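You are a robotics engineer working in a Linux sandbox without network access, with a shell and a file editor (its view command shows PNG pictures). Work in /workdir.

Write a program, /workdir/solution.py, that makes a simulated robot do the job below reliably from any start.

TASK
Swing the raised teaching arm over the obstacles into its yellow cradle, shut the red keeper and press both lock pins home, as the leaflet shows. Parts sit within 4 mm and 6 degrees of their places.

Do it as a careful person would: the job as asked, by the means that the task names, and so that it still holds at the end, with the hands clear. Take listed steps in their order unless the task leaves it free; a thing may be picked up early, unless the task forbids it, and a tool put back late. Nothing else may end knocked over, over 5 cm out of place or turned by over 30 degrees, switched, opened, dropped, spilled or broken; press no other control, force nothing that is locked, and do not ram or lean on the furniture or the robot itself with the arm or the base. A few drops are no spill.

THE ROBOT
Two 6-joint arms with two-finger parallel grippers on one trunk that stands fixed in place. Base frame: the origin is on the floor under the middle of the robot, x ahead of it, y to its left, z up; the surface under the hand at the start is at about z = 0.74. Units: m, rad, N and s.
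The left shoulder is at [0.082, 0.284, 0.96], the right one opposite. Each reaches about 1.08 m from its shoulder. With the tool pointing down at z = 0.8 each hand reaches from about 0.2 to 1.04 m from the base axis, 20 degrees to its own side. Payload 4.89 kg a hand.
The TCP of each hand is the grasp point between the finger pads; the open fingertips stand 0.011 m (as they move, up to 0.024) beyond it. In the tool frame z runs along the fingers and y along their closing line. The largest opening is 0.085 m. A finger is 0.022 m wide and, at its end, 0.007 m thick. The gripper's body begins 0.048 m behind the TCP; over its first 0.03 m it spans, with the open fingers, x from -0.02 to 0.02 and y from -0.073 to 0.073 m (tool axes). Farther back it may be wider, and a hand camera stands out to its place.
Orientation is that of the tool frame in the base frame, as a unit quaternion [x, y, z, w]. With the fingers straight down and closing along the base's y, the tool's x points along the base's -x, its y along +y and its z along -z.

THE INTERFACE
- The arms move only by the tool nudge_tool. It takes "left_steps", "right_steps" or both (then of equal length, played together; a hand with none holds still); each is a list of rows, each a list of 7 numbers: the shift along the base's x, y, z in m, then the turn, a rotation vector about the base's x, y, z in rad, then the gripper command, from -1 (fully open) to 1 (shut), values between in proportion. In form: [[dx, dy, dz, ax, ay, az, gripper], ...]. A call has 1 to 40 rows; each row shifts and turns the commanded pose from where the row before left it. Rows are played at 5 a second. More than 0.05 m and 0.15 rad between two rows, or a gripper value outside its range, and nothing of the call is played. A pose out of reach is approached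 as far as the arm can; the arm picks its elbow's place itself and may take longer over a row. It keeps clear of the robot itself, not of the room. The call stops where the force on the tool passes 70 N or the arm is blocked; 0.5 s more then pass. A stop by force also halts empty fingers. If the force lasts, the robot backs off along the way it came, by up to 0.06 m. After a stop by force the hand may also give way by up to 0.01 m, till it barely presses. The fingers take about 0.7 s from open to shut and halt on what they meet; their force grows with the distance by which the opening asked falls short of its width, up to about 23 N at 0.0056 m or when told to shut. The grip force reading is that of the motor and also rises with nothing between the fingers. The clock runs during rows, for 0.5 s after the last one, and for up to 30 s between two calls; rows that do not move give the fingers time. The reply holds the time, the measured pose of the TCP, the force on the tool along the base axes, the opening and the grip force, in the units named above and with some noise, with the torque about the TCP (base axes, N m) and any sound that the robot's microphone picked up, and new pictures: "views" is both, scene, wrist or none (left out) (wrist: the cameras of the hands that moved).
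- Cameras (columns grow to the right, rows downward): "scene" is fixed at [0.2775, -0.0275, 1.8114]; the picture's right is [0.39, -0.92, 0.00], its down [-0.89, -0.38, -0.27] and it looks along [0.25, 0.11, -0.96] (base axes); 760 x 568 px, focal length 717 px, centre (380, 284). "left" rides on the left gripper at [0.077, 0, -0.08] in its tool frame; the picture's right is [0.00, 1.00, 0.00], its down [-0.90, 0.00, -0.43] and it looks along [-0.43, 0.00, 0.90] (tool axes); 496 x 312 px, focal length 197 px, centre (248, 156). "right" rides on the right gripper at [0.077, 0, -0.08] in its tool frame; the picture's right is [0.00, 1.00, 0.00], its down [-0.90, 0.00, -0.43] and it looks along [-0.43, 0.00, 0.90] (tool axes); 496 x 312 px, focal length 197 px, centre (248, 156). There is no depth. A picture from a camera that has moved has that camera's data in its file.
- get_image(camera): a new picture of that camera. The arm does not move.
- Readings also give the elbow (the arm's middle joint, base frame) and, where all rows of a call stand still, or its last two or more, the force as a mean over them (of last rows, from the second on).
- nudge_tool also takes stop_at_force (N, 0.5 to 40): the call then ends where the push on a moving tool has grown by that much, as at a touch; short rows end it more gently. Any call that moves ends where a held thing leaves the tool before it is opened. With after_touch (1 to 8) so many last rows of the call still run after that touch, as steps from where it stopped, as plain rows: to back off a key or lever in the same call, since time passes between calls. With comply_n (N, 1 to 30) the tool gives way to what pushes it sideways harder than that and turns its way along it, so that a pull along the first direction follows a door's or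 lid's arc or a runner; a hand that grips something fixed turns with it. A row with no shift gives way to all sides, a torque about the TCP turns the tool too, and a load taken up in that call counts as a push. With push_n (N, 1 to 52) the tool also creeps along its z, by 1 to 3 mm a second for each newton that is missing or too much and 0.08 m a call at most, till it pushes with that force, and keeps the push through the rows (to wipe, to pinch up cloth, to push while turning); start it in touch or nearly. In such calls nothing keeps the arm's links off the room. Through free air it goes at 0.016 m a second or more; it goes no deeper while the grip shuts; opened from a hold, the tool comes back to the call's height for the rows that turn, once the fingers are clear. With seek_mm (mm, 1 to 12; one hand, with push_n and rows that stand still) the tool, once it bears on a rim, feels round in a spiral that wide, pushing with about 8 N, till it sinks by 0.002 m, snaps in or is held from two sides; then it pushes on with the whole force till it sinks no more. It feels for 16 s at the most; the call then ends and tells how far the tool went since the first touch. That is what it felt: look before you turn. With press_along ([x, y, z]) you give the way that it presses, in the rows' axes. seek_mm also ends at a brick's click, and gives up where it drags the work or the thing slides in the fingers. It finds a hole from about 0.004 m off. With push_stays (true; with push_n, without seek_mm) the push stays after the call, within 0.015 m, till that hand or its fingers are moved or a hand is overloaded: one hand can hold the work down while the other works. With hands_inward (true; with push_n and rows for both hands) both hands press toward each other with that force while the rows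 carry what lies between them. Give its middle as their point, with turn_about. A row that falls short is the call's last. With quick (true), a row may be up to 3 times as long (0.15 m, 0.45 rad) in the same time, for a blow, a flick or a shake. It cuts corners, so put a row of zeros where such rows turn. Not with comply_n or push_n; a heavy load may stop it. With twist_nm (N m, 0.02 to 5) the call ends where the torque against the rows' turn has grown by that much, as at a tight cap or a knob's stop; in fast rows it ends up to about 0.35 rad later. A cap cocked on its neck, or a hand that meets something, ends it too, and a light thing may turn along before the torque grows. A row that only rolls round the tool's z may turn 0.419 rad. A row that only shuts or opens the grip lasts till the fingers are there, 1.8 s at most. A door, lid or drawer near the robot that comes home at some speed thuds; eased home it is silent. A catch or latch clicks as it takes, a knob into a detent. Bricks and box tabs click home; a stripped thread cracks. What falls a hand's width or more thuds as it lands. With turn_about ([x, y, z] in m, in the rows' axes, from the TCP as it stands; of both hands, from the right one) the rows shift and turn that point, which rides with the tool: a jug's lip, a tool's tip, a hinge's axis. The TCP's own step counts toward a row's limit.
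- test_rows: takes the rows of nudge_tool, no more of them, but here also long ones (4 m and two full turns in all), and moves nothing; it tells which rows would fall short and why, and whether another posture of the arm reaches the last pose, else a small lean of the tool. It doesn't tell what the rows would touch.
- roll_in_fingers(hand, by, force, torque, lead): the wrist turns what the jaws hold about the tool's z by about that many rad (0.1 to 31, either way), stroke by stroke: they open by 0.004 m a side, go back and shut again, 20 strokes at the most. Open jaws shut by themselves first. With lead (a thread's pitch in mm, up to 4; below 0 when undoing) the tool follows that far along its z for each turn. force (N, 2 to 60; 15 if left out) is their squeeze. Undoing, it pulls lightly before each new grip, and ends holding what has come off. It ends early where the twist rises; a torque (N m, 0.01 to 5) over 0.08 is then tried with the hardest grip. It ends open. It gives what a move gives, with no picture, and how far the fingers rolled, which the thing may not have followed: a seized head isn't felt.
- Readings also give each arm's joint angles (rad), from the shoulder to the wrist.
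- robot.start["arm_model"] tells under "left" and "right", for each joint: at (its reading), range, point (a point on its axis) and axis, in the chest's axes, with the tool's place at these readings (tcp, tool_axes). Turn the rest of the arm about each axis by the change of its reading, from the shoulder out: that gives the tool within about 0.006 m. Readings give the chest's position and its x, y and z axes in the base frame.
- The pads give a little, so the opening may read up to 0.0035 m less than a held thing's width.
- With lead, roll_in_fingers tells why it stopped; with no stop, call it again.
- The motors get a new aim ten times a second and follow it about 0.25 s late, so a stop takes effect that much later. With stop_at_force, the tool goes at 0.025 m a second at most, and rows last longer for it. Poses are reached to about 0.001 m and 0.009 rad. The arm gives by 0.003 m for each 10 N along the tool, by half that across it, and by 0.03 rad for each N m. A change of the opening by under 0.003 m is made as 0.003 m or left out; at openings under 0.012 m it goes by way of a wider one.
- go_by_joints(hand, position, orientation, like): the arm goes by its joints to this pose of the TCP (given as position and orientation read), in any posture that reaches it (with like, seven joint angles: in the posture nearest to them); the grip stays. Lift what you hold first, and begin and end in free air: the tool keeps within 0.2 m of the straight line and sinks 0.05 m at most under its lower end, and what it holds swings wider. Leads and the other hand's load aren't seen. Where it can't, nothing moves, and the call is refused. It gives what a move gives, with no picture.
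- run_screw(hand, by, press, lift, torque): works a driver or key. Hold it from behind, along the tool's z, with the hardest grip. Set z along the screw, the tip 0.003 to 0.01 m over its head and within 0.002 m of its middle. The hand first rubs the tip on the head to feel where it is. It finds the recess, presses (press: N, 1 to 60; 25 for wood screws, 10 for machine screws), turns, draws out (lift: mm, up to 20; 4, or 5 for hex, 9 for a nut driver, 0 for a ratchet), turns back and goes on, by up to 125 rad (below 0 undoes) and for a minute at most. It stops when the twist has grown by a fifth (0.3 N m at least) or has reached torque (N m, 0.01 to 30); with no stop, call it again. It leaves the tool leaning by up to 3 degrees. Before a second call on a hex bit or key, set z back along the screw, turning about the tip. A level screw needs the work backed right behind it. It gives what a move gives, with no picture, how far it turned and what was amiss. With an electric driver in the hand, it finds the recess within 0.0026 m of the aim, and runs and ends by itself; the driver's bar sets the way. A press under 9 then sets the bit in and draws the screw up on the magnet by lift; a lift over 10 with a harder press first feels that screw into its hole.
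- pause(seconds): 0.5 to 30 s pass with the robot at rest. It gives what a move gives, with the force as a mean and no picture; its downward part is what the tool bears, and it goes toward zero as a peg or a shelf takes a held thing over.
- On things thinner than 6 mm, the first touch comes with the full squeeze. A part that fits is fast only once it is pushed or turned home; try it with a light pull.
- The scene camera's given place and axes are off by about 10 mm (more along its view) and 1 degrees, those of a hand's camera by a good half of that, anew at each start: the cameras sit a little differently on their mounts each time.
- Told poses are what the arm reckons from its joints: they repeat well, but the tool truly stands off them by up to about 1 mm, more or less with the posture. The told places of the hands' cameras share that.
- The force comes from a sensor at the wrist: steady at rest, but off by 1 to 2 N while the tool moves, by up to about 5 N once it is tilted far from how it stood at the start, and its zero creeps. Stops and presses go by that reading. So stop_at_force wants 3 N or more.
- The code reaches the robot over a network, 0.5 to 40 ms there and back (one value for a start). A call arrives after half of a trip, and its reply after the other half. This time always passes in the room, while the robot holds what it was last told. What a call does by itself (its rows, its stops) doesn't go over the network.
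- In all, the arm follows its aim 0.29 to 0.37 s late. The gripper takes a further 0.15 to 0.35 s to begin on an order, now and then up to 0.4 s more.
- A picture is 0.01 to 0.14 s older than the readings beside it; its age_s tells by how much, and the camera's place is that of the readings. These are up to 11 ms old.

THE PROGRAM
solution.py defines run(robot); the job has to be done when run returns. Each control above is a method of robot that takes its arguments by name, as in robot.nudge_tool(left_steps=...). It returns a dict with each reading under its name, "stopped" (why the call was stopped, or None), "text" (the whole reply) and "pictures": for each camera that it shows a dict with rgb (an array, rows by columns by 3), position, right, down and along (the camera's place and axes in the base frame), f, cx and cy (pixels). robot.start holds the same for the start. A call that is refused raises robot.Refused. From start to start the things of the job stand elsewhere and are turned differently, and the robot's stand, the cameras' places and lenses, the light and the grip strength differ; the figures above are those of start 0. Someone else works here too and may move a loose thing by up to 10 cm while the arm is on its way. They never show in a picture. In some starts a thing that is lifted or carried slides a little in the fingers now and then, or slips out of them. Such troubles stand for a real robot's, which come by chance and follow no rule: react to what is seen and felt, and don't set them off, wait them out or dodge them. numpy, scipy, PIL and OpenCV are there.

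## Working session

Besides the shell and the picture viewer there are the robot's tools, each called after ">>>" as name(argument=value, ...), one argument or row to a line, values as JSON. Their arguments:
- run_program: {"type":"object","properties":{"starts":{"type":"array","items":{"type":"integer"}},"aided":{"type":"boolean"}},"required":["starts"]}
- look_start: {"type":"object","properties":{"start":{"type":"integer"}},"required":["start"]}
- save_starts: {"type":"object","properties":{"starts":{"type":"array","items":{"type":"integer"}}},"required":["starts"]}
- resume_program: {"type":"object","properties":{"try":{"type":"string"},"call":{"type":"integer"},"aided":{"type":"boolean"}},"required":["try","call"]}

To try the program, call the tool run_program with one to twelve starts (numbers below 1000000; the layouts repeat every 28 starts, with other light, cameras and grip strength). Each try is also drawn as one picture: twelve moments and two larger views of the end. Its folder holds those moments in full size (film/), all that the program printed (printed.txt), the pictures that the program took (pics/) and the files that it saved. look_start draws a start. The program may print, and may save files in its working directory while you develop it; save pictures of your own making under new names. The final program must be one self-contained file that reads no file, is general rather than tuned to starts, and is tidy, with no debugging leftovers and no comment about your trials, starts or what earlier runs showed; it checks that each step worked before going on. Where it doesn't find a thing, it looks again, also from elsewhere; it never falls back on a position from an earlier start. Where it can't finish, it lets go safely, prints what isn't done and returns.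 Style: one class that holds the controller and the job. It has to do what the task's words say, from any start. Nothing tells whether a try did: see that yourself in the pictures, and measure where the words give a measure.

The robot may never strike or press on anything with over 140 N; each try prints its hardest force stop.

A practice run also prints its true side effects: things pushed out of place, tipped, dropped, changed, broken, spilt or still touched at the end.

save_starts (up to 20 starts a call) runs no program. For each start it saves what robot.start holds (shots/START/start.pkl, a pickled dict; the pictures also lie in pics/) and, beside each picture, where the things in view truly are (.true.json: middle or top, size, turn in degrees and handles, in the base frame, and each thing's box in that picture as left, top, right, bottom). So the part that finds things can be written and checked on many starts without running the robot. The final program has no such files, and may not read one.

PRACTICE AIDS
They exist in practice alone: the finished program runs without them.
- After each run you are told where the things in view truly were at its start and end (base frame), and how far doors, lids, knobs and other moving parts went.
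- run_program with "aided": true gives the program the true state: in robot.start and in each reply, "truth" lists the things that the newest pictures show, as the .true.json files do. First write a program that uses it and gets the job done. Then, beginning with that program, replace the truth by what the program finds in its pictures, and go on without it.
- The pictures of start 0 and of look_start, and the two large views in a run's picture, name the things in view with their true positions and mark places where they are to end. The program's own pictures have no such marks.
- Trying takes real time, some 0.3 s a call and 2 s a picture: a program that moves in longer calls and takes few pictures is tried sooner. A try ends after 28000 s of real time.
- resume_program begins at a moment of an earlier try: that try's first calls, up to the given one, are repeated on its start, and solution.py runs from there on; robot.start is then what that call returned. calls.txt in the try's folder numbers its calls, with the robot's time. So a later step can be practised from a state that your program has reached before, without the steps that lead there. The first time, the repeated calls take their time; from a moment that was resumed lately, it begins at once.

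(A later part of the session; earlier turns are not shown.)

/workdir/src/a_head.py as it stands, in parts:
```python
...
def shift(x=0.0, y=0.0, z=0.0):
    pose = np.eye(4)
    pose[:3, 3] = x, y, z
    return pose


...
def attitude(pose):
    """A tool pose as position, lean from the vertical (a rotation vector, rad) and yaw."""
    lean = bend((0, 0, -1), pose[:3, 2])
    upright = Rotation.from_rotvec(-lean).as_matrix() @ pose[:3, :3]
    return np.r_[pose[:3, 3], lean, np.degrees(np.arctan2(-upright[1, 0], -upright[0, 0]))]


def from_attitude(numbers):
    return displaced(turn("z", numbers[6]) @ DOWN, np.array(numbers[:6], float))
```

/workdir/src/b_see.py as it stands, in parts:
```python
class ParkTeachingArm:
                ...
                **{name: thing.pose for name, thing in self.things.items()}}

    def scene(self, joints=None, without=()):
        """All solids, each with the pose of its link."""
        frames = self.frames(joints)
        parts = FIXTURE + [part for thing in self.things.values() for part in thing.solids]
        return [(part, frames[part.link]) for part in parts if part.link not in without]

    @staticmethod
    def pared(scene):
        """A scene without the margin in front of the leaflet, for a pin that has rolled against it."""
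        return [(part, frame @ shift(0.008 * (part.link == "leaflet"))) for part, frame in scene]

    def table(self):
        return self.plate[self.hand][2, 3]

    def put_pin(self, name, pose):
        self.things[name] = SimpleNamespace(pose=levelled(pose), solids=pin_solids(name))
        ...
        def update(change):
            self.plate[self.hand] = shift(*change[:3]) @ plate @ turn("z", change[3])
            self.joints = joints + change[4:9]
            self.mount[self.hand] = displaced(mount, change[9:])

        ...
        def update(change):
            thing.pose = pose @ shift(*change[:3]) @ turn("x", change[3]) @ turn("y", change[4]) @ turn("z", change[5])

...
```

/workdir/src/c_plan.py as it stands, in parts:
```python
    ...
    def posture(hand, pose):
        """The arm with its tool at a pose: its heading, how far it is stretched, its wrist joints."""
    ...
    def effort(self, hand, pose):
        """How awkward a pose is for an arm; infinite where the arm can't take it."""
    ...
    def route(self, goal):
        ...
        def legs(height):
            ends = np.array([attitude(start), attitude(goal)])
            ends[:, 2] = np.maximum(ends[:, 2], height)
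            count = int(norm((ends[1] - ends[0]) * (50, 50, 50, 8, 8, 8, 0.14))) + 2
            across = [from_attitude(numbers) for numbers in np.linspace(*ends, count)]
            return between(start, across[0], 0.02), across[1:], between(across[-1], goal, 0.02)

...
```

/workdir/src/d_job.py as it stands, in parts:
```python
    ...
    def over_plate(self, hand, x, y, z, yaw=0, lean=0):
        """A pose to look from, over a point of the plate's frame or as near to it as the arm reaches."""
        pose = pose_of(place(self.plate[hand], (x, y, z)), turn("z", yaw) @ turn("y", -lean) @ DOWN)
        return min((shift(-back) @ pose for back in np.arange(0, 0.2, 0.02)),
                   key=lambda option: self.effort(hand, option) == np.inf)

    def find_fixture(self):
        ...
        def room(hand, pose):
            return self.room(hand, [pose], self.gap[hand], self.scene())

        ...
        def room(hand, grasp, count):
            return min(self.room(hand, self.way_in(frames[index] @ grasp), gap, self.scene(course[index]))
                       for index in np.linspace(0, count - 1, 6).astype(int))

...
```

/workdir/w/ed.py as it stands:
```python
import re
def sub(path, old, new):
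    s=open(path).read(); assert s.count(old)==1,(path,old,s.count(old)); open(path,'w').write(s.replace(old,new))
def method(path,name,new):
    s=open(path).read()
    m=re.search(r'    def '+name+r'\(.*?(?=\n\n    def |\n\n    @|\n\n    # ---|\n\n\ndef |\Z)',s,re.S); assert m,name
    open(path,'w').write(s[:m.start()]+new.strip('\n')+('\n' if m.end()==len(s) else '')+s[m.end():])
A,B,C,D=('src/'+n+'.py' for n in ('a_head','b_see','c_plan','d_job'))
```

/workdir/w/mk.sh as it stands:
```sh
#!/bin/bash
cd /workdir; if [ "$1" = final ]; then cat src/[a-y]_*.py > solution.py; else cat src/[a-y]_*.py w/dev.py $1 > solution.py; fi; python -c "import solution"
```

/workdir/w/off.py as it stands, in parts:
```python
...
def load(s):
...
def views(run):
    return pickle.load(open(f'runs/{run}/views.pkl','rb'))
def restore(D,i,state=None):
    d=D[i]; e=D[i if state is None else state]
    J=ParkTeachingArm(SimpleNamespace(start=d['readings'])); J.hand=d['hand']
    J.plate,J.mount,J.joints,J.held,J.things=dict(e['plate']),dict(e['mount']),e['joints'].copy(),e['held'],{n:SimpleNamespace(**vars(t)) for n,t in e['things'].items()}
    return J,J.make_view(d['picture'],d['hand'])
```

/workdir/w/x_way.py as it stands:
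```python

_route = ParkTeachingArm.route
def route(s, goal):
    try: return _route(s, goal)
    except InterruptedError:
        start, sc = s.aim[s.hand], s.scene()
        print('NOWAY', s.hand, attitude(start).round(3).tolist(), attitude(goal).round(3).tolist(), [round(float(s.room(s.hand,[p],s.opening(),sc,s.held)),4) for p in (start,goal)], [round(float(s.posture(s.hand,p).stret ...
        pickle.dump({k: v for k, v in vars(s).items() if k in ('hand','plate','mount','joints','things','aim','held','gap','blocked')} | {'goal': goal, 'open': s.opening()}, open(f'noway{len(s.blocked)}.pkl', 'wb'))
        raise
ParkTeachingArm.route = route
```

```bash
cd /workdir && cat > w/t15.py <<'EOF'
exec(open('w/off.py').read())
D=views('034_start56001'); J,_=restore(D,len(D)-1)
d=pickle.load(open('runs/034_start56001/noway4.pkl','rb')); goal=d.pop('goal'); op=d.pop('open'); vars(J).update(d); J.readings=dict(J.readings); J.readings[J.hand+'_finger_gap']=op
start,scene=J.aim[J.hand],J.scene()
for h in np.arange(0.84,1.16,0.025):
    ends=np.array([attitude(start),attitude(goal)]); ends[:,2]=np.maximum(ends[:,2],h)
    ac=[from_attitude(n) for n in np.linspace(*ends,15)]
    print(round(h,3),[round(J.posture(J.hand,p).stretch,3) for p in ac[::7]],round(J.room(J.hand,ac,op,scene,J.held),4))
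try:
    t=time.time(); w=J.route(goal); print([attitude(l[-1]).round(3) for l in w],time.time()-t)
except Exception as e: print(e)
EOF
python w/t15.py | sed 's/np.float64//g'
```

```text
0.84 [(0.787), (0.772), (0.78)] -0.0105
0.865 [(0.791), (0.774), (0.78)] -0.0047
0.89 [(0.796), (0.777), (0.78)] 0.0044
0.915 [(0.801), (0.78), (0.782)] -1.0
0.94 [(0.807), (0.786), (0.788)] -1.0
0.965 [(0.814), (0.793), (0.794)] -1.0
0.99 [(0.821), (0.8), (0.801)] -1.0
1.015 [(0.829), (0.808), (0.809)] -1.0
1.04 [(0.838), (0.817), (0.817)] -1.0
1.065 [(0.848), (0.826), (0.826)] -1.0
1.09 [(0.858), (0.837), (0.836)] -1.0
1.115 [(0.868), (0.847), (0.847)] -1.0
1.14 [(0.88), (0.858), (0.858)] -1.0
there is no free way
```

```bash
cd /workdir && python - <<'EOF'
exec(open('w/ed.py').read())
sub(C,'''    @staticmethod
    def distance(''','''    def within_reach(self, hand, pose):
        """The pose, drawn toward the robot as far as the arm needs."""
        nearer = (shift(-back) @ pose for back in np.arange(0, 0.2, 0.02))
        return next((option for option in nearer if self.effort(hand, option) < np.inf), pose)

    @staticmethod
    def distance(''')
sub(C,'''            ends = np.array([attitude(start), attitude(goal)])
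            ends[:, 2] = np.maximum(ends[:, 2], height)
''','''            ends = [attitude(self.within_reach(self.hand, shift(z=max(height - pose[2, 3], 0)) @ pose))
                    for pose in (start, goal)]
''')
sub(D,'''        return min((shift(-back) @ pose for back in np.arange(0, 0.2, 0.02)),
                   key=lambda option: self.effort(hand, option) == np.inf)
''','''        return self.within_reach(hand, pose)
''')
EOF
python w/t15.py | tail -1; awk 'length>120' src/*.py; w/mk.sh w/x_way.py
```

```text
[array([  0.85,  -0.02,   0.96,  -0.27,   0.01,   0.  , -89.92]), array([  0.74,  -0.21,   0.96,  -0.18,  -0.18,  -0.  , -45.  ]), array([  0.74,  -0.21,   0.9 ,  -0.18,  -0.18,  -0.  , -45.  ])] 0.17882752418518066
```

>>> run_program(
  starts=[56001,1024],
  aided=true,
)

```text
start 56001: the program ran to its end; ended at 397 s after 226 calls; force stops 0; side effects: none; picture: runs/035_start56001/film.png
truly, at the start (base frame, m): lock pin middle [0.766, 0.374, 0.763], turned 18.0 degrees; lock pin middle [0.867, -0.03, 0.763], turned 76.0 degrees; teaching arm hand middle [0.689, 0.232, 0.909], turned to -42.0 degrees (shut 0.0, open -42.0); teaching arm forearm middle [0.726, 0.13, 0.906], turned to 28.0 degrees (shut 0.0, open 28.0); green cylinder middle [0.6, -0.1, 0.775], turned -90.0 degrees; pin holder middle [0.79, 0.31, 0.753], turned -90.0 degrees; wooden pillar middle [0.6, 0.14, 0.782], turned -110.0 degrees; teaching arm upper link middle [0.757, 0.045, 0.869], turned to 16.0 degrees (shut 0.0, open 16.0); marker cone middle [0.59, 0.02, 0.792], turned -78.0 degrees; keeper bar middle [0.806, -0.22, 0.832], turned to 90.0 degrees (shut 0.0, open 90.0); teaching arm turntable middle [0.774, 0.011, 0.786], turned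 to -160.0 degrees (shut 0.0, open -160.0)
truly, at the end (base frame, m): lock pin middle [0.714, 0.01, 0.777], turned 2.0 degrees; lock pin middle [0.748, -0.219, 0.833], turned -13.0 degrees
truly, parts that move: teaching arm hand turns from 0 (shut) to -42 (open) degrees: -42 at the start, -42.5 to -0 on the way, -0.3 at the end; teaching arm forearm turns from 0 (shut) to 28 (open) degrees: 28 at the start, 0.7 to 28 on the way, 0.9 at the end; teaching arm upper link turns from 0 (shut) to 16 (open) degrees: 16 at the start, -0.6 to 16.6 on the way, -0.6 at the end; keeper bar turns from 0 (shut) to 90 (open) degrees: 90 at the start, -0 to 90.3 on the way, -0 at the end; teaching arm turntable turns from 0 (shut) to -160 (open) degrees: -160 at the start, -160 to 0.3 on the way, 0.1 at the end

start 1024: the program ran to its end; ended at 498 s after 273 calls; force stops 0; side effects: none; picture: runs/035_start1024/film.png
truly, at the start (base frame, m): lock pin middle [0.791, -0.185, 0.763], turned 78.0 degrees; teaching arm hand middle [0.689, 0.382, 0.909], turned to -42.0 degrees (shut 0.0, open -42.0); teaching arm forearm middle [0.726, 0.28, 0.906], turned to 28.0 degrees (shut 0.0, open 28.0); teaching arm upper link middle [0.757, 0.195, 0.869], turned to 16.0 degrees (shut 0.0, open 16.0); wooden pillar middle [0.6, 0.29, 0.782], turned -110.0 degrees; marker cone middle [0.59, 0.17, 0.792], turned -78.0 degrees; teaching arm turntable middle [0.774, 0.161, 0.786], turned to -160.0 degrees (shut 0.0, open -160.0); pin holder middle [0.79, 0.46, 0.753], turned -90.0 degrees; keeper bar middle [0.806, -0.07, 0.832], turned to 90.0 degrees (shut 0.0, open 90.0); green cylinder middle [0.6, 0.05, 0.775], turned -90.0 degrees; pin holder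 middle [0.79, -0.26, 0.753], turned -90.0 degrees
truly, at the end (base frame, m): lock pin middle [0.714, 0.16, 0.777], turned 128.0 degrees; lock pin middle [0.748, -0.068, 0.833], turned 138.0 degrees
truly, parts that move: teaching arm hand turns from 0 (shut) to -42 (open) degrees: -42 at the start, -42.5 to 2 on the way, 1.6 at the end; teaching arm forearm turns from 0 (shut) to 28 (open) degrees: 28 at the start, -0.2 to 28 on the way, 0 at the end; teaching arm upper link turns from 0 (shut) to 16 (open) degrees: 16 at the start, -0.5 to 16.3 on the way, -0.5 at the end; teaching arm turntable turns from 0 (shut) to -160 (open) degrees: -160 at the start, -160 to 0.3 on the way, -0 at the end; keeper bar turns from 0 (shut) to 90 (open) degrees: 90 at the start, -0 to 90.9 on the way, 0 at the end
```

```bash
cd /workdir && python w/log.py 035 | cut -c1-900
```

```text
035_start1024 survey pick put_aside D0 D3 D3 D2 D1 D4 pick insert d5.0 d14.6 press !snap#226 pick insert d7.1 d14.5 press !snap#264 |DONE |calls 273 pics 41 cpu 17
035_start56001 survey D0 D3 D2 D1 D4 pick insert d7.1 d14.9 press !snap#178 pick insert <held -0.3,15.7,-15> d2.6 d7.0 d14.4 press !snap#217 |DONE |calls 226 pics 34 cpu 14
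```

```bash
cd /workdir && w/mk.sh final && cp solution.py w/final_036.py && md5sum solution.py && wc -l solution.py && grep -c -i "truth\|open(\|pickle\|imwrite\|debug\|trial\|layout\|todo" solution.py; awk 'length>120' solution.py
```

```text
d17698fb06e12ad642df89ea8e2ac167  solution.py
1515 solution.py
0
```

>>> run_program(
  starts=[700008,700009,700010,700011,700012,700013,700014,700016,700017],
)

```text
start 700008: the program ran to its end; ended at 386 s after 225 calls; force stops 0; side effects: none; picture: runs/036_start700008/film.png
truly, at the start (base frame, m): lock pin middle [0.759, 0.405, 0.763], turned -135.0 degrees; lock pin middle [0.597, -0.317, 0.763], turned -176.0 degrees; teaching arm hand middle [0.589, 0.232, 0.909], turned to -42.0 degrees (shut 0.0, open -42.0); teaching arm forearm middle [0.626, 0.13, 0.906], turned to 28.0 degrees (shut 0.0, open 28.0); teaching arm upper link middle [0.657, 0.045, 0.869], turned to 16.0 degrees (shut 0.0, open 16.0); keeper bar middle [0.706, -0.22, 0.832], turned to 90.0 degrees (shut 0.0, open 90.0); wooden pillar middle [0.5, 0.14, 0.782], turned -110.0 degrees; green cylinder middle [0.5, -0.1, 0.775], turned -90.0 degrees; marker cone middle [0.49, 0.02, 0.792], turned -78.0 degrees; pin holder middle [0.69, 0.31, 0.753], turned -90.0 degrees; teaching arm turntable middle [0.674, 0.011, 0.786], turned to -160.0 degrees (shut 0.0, open -160.0); pin holder middle [0.69, -0.41, 0.753], turned -90.0 degrees; leaflet middle [0.859, -0.106, 0.873], turned -90.0 degrees
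truly, at the end (base frame, m): lock pin middle [0.614, 0.01, 0.777], turned -165.0 degrees; lock pin middle [0.648, -0.218, 0.833], turned -176.0 degrees
truly, parts that move: teaching arm hand turns from 0 (shut) to -42 (open) degrees: -42 at the start, -42.5 to -0.2 on the way, -0.5 at the end; teaching arm forearm turns from 0 (shut) to 28 (open) degrees: 28 at the start, 0.3 to 28.9 on the way, 0.4 at the end; teaching arm upper link turns from 0 (shut) to 16 (open) degrees: 16 at the start, -0.2 to 16.7 on the way, -0.2 at the end; keeper bar turns from 0 (shut) to 90 (open) degrees: 90 at the start, -0 to 90.7 on the way, 0.3 at the end; teaching arm turntable turns from 0 (shut) to -160 (open) degrees: -160 at the start, -160 to 0.4 on the way, 0.2 at the end
The teaching arm is parked and locked.

start 700009: the program ran to its end; ended at 412 s after 244 calls; force stops 0; side effects: none; picture: runs/036_start700009/film.png
truly, at the start (base frame, m): lock pin middle [0.494, 0.305, 0.763], turned 122.0 degrees; lock pin middle [0.715, -0.234, 0.763], turned -150.0 degrees; teaching arm hand middle [0.539, 0.282, 0.909], turned to -42.0 degrees (shut 0.0, open -42.0); teaching arm forearm middle [0.576, 0.18, 0.906], turned to 28.0 degrees (shut 0.0, open 28.0); teaching arm upper link middle [0.607, 0.095, 0.869], turned to 16.0 degrees (shut 0.0, open 16.0); keeper bar middle [0.656, -0.17, 0.832], turned to 90.0 degrees (shut 0.0, open 90.0); wooden pillar middle [0.45, 0.19, 0.782], turned -110.0 degrees; green cylinder middle [0.45, -0.05, 0.775], turned -90.0 degrees; marker cone middle [0.44, 0.07, 0.792], turned -78.0 degrees; teaching arm turntable middle [0.624, 0.061, 0.786], turned to -160.0 degrees (shut 0.0, open -160.0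); pin holder middle [0.64, 0.36, 0.753], turned -90.0 degrees; pin holder middle [0.64, -0.36, 0.753], turned -90.0 degrees
truly, at the end (base frame, m): lock pin middle [0.564, 0.06, 0.777], turned 107.0 degrees; lock pin middle [0.598, -0.168, 0.833], turned -121.0 degrees; wooden pillar middle [0.45, 0.19, 0.782], turned -110.0 degrees; pin holder middle [0.64, 0.36, 0.753], turned -90.0 degrees
truly, parts that move: teaching arm hand turns from 0 (shut) to -42 (open) degrees: -42 at the start, -42.5 to 2.8 on the way, 0.1 at the end; teaching arm forearm turns from 0 (shut) to 28 (open) degrees: 28 at the start, 0 to 28 on the way, 0.2 at the end; teaching arm upper link turns from 0 (shut) to 16 (open) degrees: 16 at the start, -0.3 to 16.1 on the way, -0.3 at the end; keeper bar turns from 0 (shut) to 90 (open) degrees: 90 at the start, -0 to 90 on the way, 0.1 at the end; teaching arm turntable turns from 0 (shut) to -160 (open) degrees: -160 at the start, -160 to 0.3 on the way, 0 at the end
The teaching arm is parked and locked.

start 700010: the program ran to its end; ended at 415 s after 244 calls; force stops 0; side effects: none; picture: runs/036_start700010/film.png
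truly, at the start (base frame, m): lock pin middle [0.564, 0.194, 0.763], turned 62.0 degrees; lock pin middle [0.555, -0.282, 0.763], turned 171.0 degrees; teaching arm forearm middle [0.526, 0.18, 0.906], turned to 28.0 degrees (shut 0.0, open 28.0); teaching arm upper link middle [0.557, 0.095, 0.869], turned to 16.0 degrees (shut 0.0, open 16.0); teaching arm hand middle [0.489, 0.282, 0.909], turned to -42.0 degrees (shut 0.0, open -42.0); teaching arm turntable middle [0.574, 0.061, 0.786], turned to -160.0 degrees (shut 0.0, open -160.0); leaflet middle [0.795, 0.006, 0.873], turned -97.0 degrees; wooden pillar middle [0.4, 0.19, 0.782], turned -110.0 degrees; pin holder middle [0.59, -0.36, 0.753], turned -90.0 degrees; marker cone middle [0.39, 0.07, 0.792], turned -78.0 degrees; pin holder middle [0.59, 0.36, 0.753], turned -90.0 degrees; masking tape middle [0.85, -0.44, 0.752], turned -83.0 degrees; keeper bar middle [0.606, -0.17, 0.832], turned to 90.0 degrees (shut 0.0, open 90.0); green cylinder middle [0.4, -0.05, 0.775], turned -90.0 degrees
truly, at the end (base frame, m): lock pin middle [0.514, 0.06, 0.777], turned 47.0 degrees; lock pin middle [0.548, -0.168, 0.833], turned 141.0 degrees; pin holder middle [0.59, 0.36, 0.753], turned -90.0 degrees; pin holder middle [0.59, -0.36, 0.753], turned -90.0 degrees; wooden pillar middle [0.4, 0.19, 0.782], turned -110.0 degrees
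truly, parts that move: teaching arm forearm turns from 0 (shut) to 28 (open) degrees: 28 at the start, -1.8 to 29.5 on the way, -1.6 at the end; teaching arm upper link turns from 0 (shut) to 16 (open) degrees: 16 at the start, 0.1 to 16.7 on the way, 0.1 at the end; teaching arm hand turns from 0 (shut) to -42 (open) degrees: -42 at the start, -42.6 to 3.4 on the way, 3 at the end; teaching arm turntable turns from 0 (shut) to -160 (open) degrees: -160 at the start, -160 to 0.2 on the way, -0.2 at the end; keeper bar turns from 0 (shut) to 90 (open) degrees: 90 at the start, -0 to 90.1 on the way, 0.2 at the end
The teaching arm is parked and locked.

start 700011: the program ran to its end; ended at 372 s after 222 calls; force stops 0; side effects: none; picture: runs/036_start700011/film.png
truly, at the start (base frame, m): lock pin middle [0.619, 0.165, 0.763], turned 22.0 degrees; lock pin middle [0.818, 0.02, 0.763], turned 139.0 degrees; teaching arm hand middle [0.639, 0.282, 0.909], turned to -42.0 degrees (shut 0.0, open -42.0); teaching arm forearm middle [0.676, 0.18, 0.906], turned to 28.0 degrees (shut 0.0, open 28.0); keeper bar middle [0.756, -0.17, 0.832], turned to 90.0 degrees (shut 0.0, open 90.0); teaching arm upper link middle [0.707, 0.095, 0.869], turned to 16.0 degrees (shut 0.0, open 16.0); green cylinder middle [0.55, -0.05, 0.775], turned -90.0 degrees; wooden pillar middle [0.55, 0.19, 0.782], turned -110.0 degrees; pin holder middle [0.74, 0.36, 0.753], turned -90.0 degrees; pin holder middle [0.74, -0.36, 0.753], turned -90.0 degrees; teaching arm turntable middle [0.724, 0.061, 0.786], turned to -160.0 degrees (shut 0.0, open -160.0); marker cone middle [0.54, 0.07, 0.792], turned -78.0 degrees; leaflet middle [0.96, -0.081, 0.873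], turned -95.0 degrees
truly, at the end (base frame, m): lock pin middle [0.664, 0.06, 0.777], turned 22.0 degrees; lock pin middle [0.698, -0.168, 0.833], turned 78.0 degrees
truly, parts that move: teaching arm hand turns from 0 (shut) to -42 (open) degrees: -42 at the start, -42.5 to 0.7 on the way, 0.4 at the end; teaching arm forearm turns from 0 (shut) to 28 (open) degrees: 28 at the start, -0.3 to 28.3 on the way, -0.2 at the end; keeper bar turns from 0 (shut) to 90 (open) degrees: 90 at the start, -0 to 90.9 on the way, 0 at the end; teaching arm upper link turns from 0 (shut) to 16 (open) degrees: 16 at the start, -0.1 to 16.8 on the way, -0.1 at the end; teaching arm turntable turns from 0 (shut) to -160 (open) degrees: -160 at the start, -160 to 0.4 on the way, -0 at the end
The teaching arm is parked and locked.

start 700012: the program ran to its end; ended at 469 s after 271 calls; force stops 0; side effects: none; picture: runs/036_start700012/film.png
truly, at the start (base frame, m): lock pin middle [0.685, 0.176, 0.763], turned -162.0 degrees; lock pin middle [0.608, -0.288, 0.763], turned -170.0 degrees; teaching arm forearm middle [0.626, 0.23, 0.906], turned to 28.0 degrees (shut 0.0, open 28.0); teaching arm hand middle [0.589, 0.332, 0.909], turned to -42.0 degrees (shut 0.0, open -42.0); teaching arm upper link middle [0.657, 0.145, 0.869], turned to 16.0 degrees (shut 0.0, open 16.0); wooden pillar middle [0.5, 0.24, 0.782], turned -110.0 degrees; marker cone middle [0.49, 0.12, 0.792], turned -78.0 degrees; keeper bar middle [0.706, -0.12, 0.832], turned to 90.0 degrees (shut 0.0, open 90.0); teaching arm turntable middle [0.674, 0.111, 0.786], turned to -160.0 degrees (shut 0.0, open -160.0); green cylinder middle [0.5, 0.0, 0.775], turned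 -90.0 degrees; pin holder middle [0.69, -0.31, 0.753], turned -90.0 degrees; leaflet middle [0.873, 0.113, 0.873], turned -75.0 degrees; pin holder middle [0.69, 0.41, 0.753], turned -90.0 degrees
truly, at the end (base frame, m): lock pin middle [0.614, 0.11, 0.777], turned -177.0 degrees; lock pin middle [0.648, -0.118, 0.833], turned -155.0 degrees; wooden pillar middle [0.5, 0.24, 0.782], turned -110.0 degrees
truly, parts that move: teaching arm forearm turns from 0 (shut) to 28 (open) degrees: 28 at the start, -0.6 to 28.6 on the way, 0.1 at the end; teaching arm hand turns from 0 (shut) to -42 (open) degrees: -42 at the start, -42.8 to 1.2 on the way, 1.1 at the end; teaching arm upper link turns from 0 (shut) to 16 (open) degrees: 16 at the start, -0.5 to 16.2 on the way, -0.5 at the end; keeper bar turns from 0 (shut) to 90 (open) degrees: 90 at the start, -0 to 90.7 on the way, 0.1 at the end; teaching arm turntable turns from 0 (shut) to -160 (open) degrees: -160 at the start, -160 to 0.3 on the way, 0 at the end
The teaching arm is parked and locked.

start 700013: the program ran to its end; ended at 436 s after 251 calls; force stops 0; side effects: none; picture: runs/036_start700013/film.png
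truly, at the start (base frame, m): lock pin middle [0.689, 0.471, 0.763], turned -54.0 degrees; lock pin middle [0.705, -0.113, 0.763], turned 145.0 degrees; keeper bar middle [0.706, -0.17, 0.832], turned to 90.0 degrees (shut 0.0, open 90.0); teaching arm hand middle [0.589, 0.282, 0.909], turned to -42.0 degrees (shut 0.0, open -42.0); pin holder middle [0.69, -0.36, 0.753], turned -90.0 degrees; teaching arm forearm middle [0.626, 0.18, 0.906], turned to 28.0 degrees (shut 0.0, open 28.0); pin holder middle [0.69, 0.36, 0.753], turned -90.0 degrees; leaflet middle [0.928, -0.072, 0.873], turned -98.0 degrees; green cylinder middle [0.5, -0.05, 0.775], turned -90.0 degrees; teaching arm upper link middle [0.657, 0.095, 0.869], turned to 16.0 degrees (shut 0.0, open 16.0); teaching arm turntable middle [0.674, 0.061, 0.786], turned to -160.0 degrees (shut 0.0, open -160.0); wooden pillar middle [0.5, 0.19, 0.782], turned -110.0 degrees; masking tape middle [0.95, -0.44, 0.752], turned -83.0 degrees
truly, at the end (base frame, m): lock pin middle [0.614, 0.06, 0.777], turned -85.0 degrees; lock pin middle [0.648, -0.168, 0.833], turned 175.0 degrees; wooden pillar middle [0.5, 0.19, 0.782], turned -110.0 degrees
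truly, parts that move: keeper bar turns from 0 (shut) to 90 (open) degrees: 90 at the start, -0 to 90 on the way, 0.1 at the end; teaching arm hand turns from 0 (shut) to -42 (open) degrees: -42 at the start, -42.5 to 0.9 on the way, 0.8 at the end; teaching arm forearm turns from 0 (shut) to 28 (open) degrees: 28 at the start, 0.3 to 28.9 on the way, 0.3 at the end; teaching arm upper link turns from 0 (shut) to 16 (open) degrees: 16 at the start, -0.5 to 16.2 on the way, -0.5 at the end; teaching arm turntable turns from 0 (shut) to -160 (open) degrees: -160 at the start, -160 to 0.4 on the way, 0.1 at the end
The teaching arm is parked and locked.

start 700014: the program ran to its end; ended at 384 s after 223 calls; force stops 0; side effects: none; picture: runs/036_start700014/film.png
truly, at the start (base frame, m): lock pin middle [0.594, 0.264, 0.763], turned 178.0 degrees; lock pin middle [0.553, -0.29, 0.763], turned 86.0 degrees; teaching arm forearm middle [0.526, 0.18, 0.906], turned to 28.0 degrees (shut 0.0, open 28.0); teaching arm hand middle [0.489, 0.282, 0.909], turned to -42.0 degrees (shut 0.0, open -42.0); teaching arm upper link middle [0.557, 0.095, 0.869], turned to 16.0 degrees (shut 0.0, open 16.0); keeper bar middle [0.606, -0.17, 0.832], turned to 90.0 degrees (shut 0.0, open 90.0); wooden pillar middle [0.4, 0.19, 0.782], turned -110.0 degrees; pin holder middle [0.59, -0.36, 0.753], turned -90.0 degrees; teaching arm turntable middle [0.574, 0.062, 0.786], turned to -160.0 degrees (shut 0.0, open -160.0); pin holder middle [0.59, 0.36, 0.753], turned -90.0 degrees; marker cone middle [0.39, 0.07, 0.792], turned -78.0 degrees; masking tape middle [0.85, -0.44, 0.752], turned -83.0 degrees; leaflet middle [0.788, -0.086, 0.873],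 turned -85.0 degrees; green cylinder middle [0.4, -0.05, 0.775], turned -90.0 degrees
truly, at the end (base frame, m): lock pin middle [0.514, 0.06, 0.777], turned 148.0 degrees; lock pin middle [0.548, -0.168, 0.833], turned 55.0 degrees; pin holder middle [0.59, 0.36, 0.753], turned -90.0 degrees; pin holder middle [0.59, -0.36, 0.753], turned -90.0 degrees; wooden pillar middle [0.4, 0.19, 0.782], turned -110.0 degrees
truly, parts that move: teaching arm forearm turns from 0 (shut) to 28 (open) degrees: 28 at the start, -1 to 29.1 on the way, 0 at the end; teaching arm hand turns from 0 (shut) to -42 (open) degrees: -42 at the start, -42.5 to 1.4 on the way, 1.4 at the end; teaching arm upper link turns from 0 (shut) to 16 (open) degrees: 16 at the start, -0.5 to 16 on the way, -0.5 at the end; keeper bar turns from 0 (shut) to 90 (open) degrees: 90 at the start, -0 to 90.3 on the way, 0 at the end; teaching arm turntable turns from 0 (shut) to -160 (open) degrees: -160 at the start, -160 to 0.3 on the way, 0.2 at the end
The teaching arm is parked and locked.

start 700016: the program ran to its end; ended at 520 s after 301 calls; force stops 0; side effects: none; picture: runs/036_start700016/film.png
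truly, at the start (base frame, m): lock pin middle [0.801, 0.232, 0.763], turned 68.0 degrees; lock pin middle [0.791, -0.185, 0.763], turned 78.0 degrees; teaching arm hand middle [0.689, 0.382, 0.909], turned to -42.0 degrees (shut 0.0, open -42.0); teaching arm forearm middle [0.726, 0.28, 0.906], turned to 28.0 degrees (shut 0.0, open 28.0); wooden pillar middle [0.6, 0.29, 0.782], turned -110.0 degrees; green cylinder middle [0.6, 0.05, 0.775], turned -90.0 degrees; teaching arm upper link middle [0.757, 0.195, 0.869], turned to 16.0 degrees (shut 0.0, open 16.0); keeper bar middle [0.806, -0.07, 0.832], turned to 90.0 degrees (shut 0.0, open 90.0); marker cone middle [0.59, 0.17, 0.792], turned -78.0 degrees; pin holder middle [0.79, -0.26, 0.753], turned -90.0 degrees; teaching arm turntable middle [0.774, 0.161, 0.786], turned to -160.0 degrees (shut 0.0, open -160.0)
truly, at the end (base frame, m): lock pin middle [0.714, 0.16, 0.777], turned 128.0 degrees; lock pin middle [0.748, -0.068, 0.833], turned 138.0 degrees
truly, parts that move: teaching arm hand turns from 0 (shut) to -42 (open) degrees: -42 at the start, -42.5 to 1.4 on the way, -1.3 at the end; teaching arm forearm turns from 0 (shut) to 28 (open) degrees: 28 at the start, -1 to 28.5 on the way, -0.8 at the end; teaching arm upper link turns from 0 (shut) to 16 (open) degrees: 16 at the start, 0.8 to 16.3 on the way, 0.8 at the end; keeper bar turns from 0 (shut) to 90 (open) degrees: 90 at the start, -0 to 90 on the way, 0 at the end; teaching arm turntable turns from 0 (shut) to -160 (open) degrees: -160 at the start, -160 to -0 on the way, -0.2 at the end
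The teaching arm is parked and locked.

start 700017: the program ran to its end; ended at 451 s after 247 calls; force stops 0; side effects: none; picture: runs/036_start700017/film.png
truly, at the start (base frame, m): lock pin middle [0.625, 0.063, 0.759], turned 168.0 degrees; lock pin middle [0.531, -0.116, 0.763], turned -85.0 degrees; teaching arm hand middle [0.489, 0.232, 0.909], turned to -42.0 degrees (shut 0.0, open -42.0); teaching arm forearm middle [0.526, 0.13, 0.906], turned to 28.0 degrees (shut 0.0, open 28.0); keeper bar middle [0.606, -0.22, 0.832], turned to 90.0 degrees (shut 0.0, open 90.0); pin holder middle [0.59, -0.41, 0.753], turned -90.0 degrees; teaching arm upper link middle [0.557, 0.045, 0.869], turned to 16.0 degrees (shut 0.0, open 16.0); leaflet middle [0.777, -0.157, 0.873], turned -97.0 degrees; pin holder middle [0.59, 0.31, 0.753], turned -90.0 degrees; masking tape middle [0.85, -0.49, 0.752], turned -83.0 degrees; wooden pillar middle [0.4, 0.14, 0.782], turned -110.0 degrees; teaching arm turntable middle [0.574, 0.012, 0.786], turned to -160.0 degrees (shut 0.0, open -160.0)
truly, at the end (base frame, m): lock pin middle [0.514, 0.01, 0.777], turned -113.0 degrees; lock pin middle [0.548, -0.218, 0.833], turned 125.0 degrees; pin holder middle [0.59, 0.31, 0.753], turned -90.0 degrees; pin holder middle [0.59, -0.41, 0.753], turned -90.0 degrees; wooden pillar middle [0.4, 0.14, 0.782], turned -110.0 degrees
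truly, parts that move: teaching arm hand turns from 0 (shut) to -42 (open) degrees: -42 at the start, -42.5 to 1.5 on the way, 1.1 at the end; teaching arm forearm turns from 0 (shut) to 28 (open) degrees: 28 at the start, -0.4 to 28.7 on the way, 0 at the end; keeper bar turns from 0 (shut) to 90 (open) degrees: 90 at the start, -0 to 90.9 on the way, -0 at the end; teaching arm upper link turns from 0 (shut) to 16 (open) degrees: 16 at the start, -0.4 to 16.5 on the way, -0.4 at the end; teaching arm turntable turns from 0 (shut) to -160 (open) degrees: -160 at the start, -160 to 0.2 on the way, -0.1 at the end
The teaching arm is parked and locked.
```

```bash
cd /workdir && md5sum solution.py w/final_036.py && wc -l solution.py && ls
```

```text
d17698fb06e12ad642df89ea8e2ac167  solution.py
d17698fb06e12ad642df89ea8e2ac167  w/final_036.py
1515 solution.py
pics
runs
shots
solution.py
src
start0
w
```

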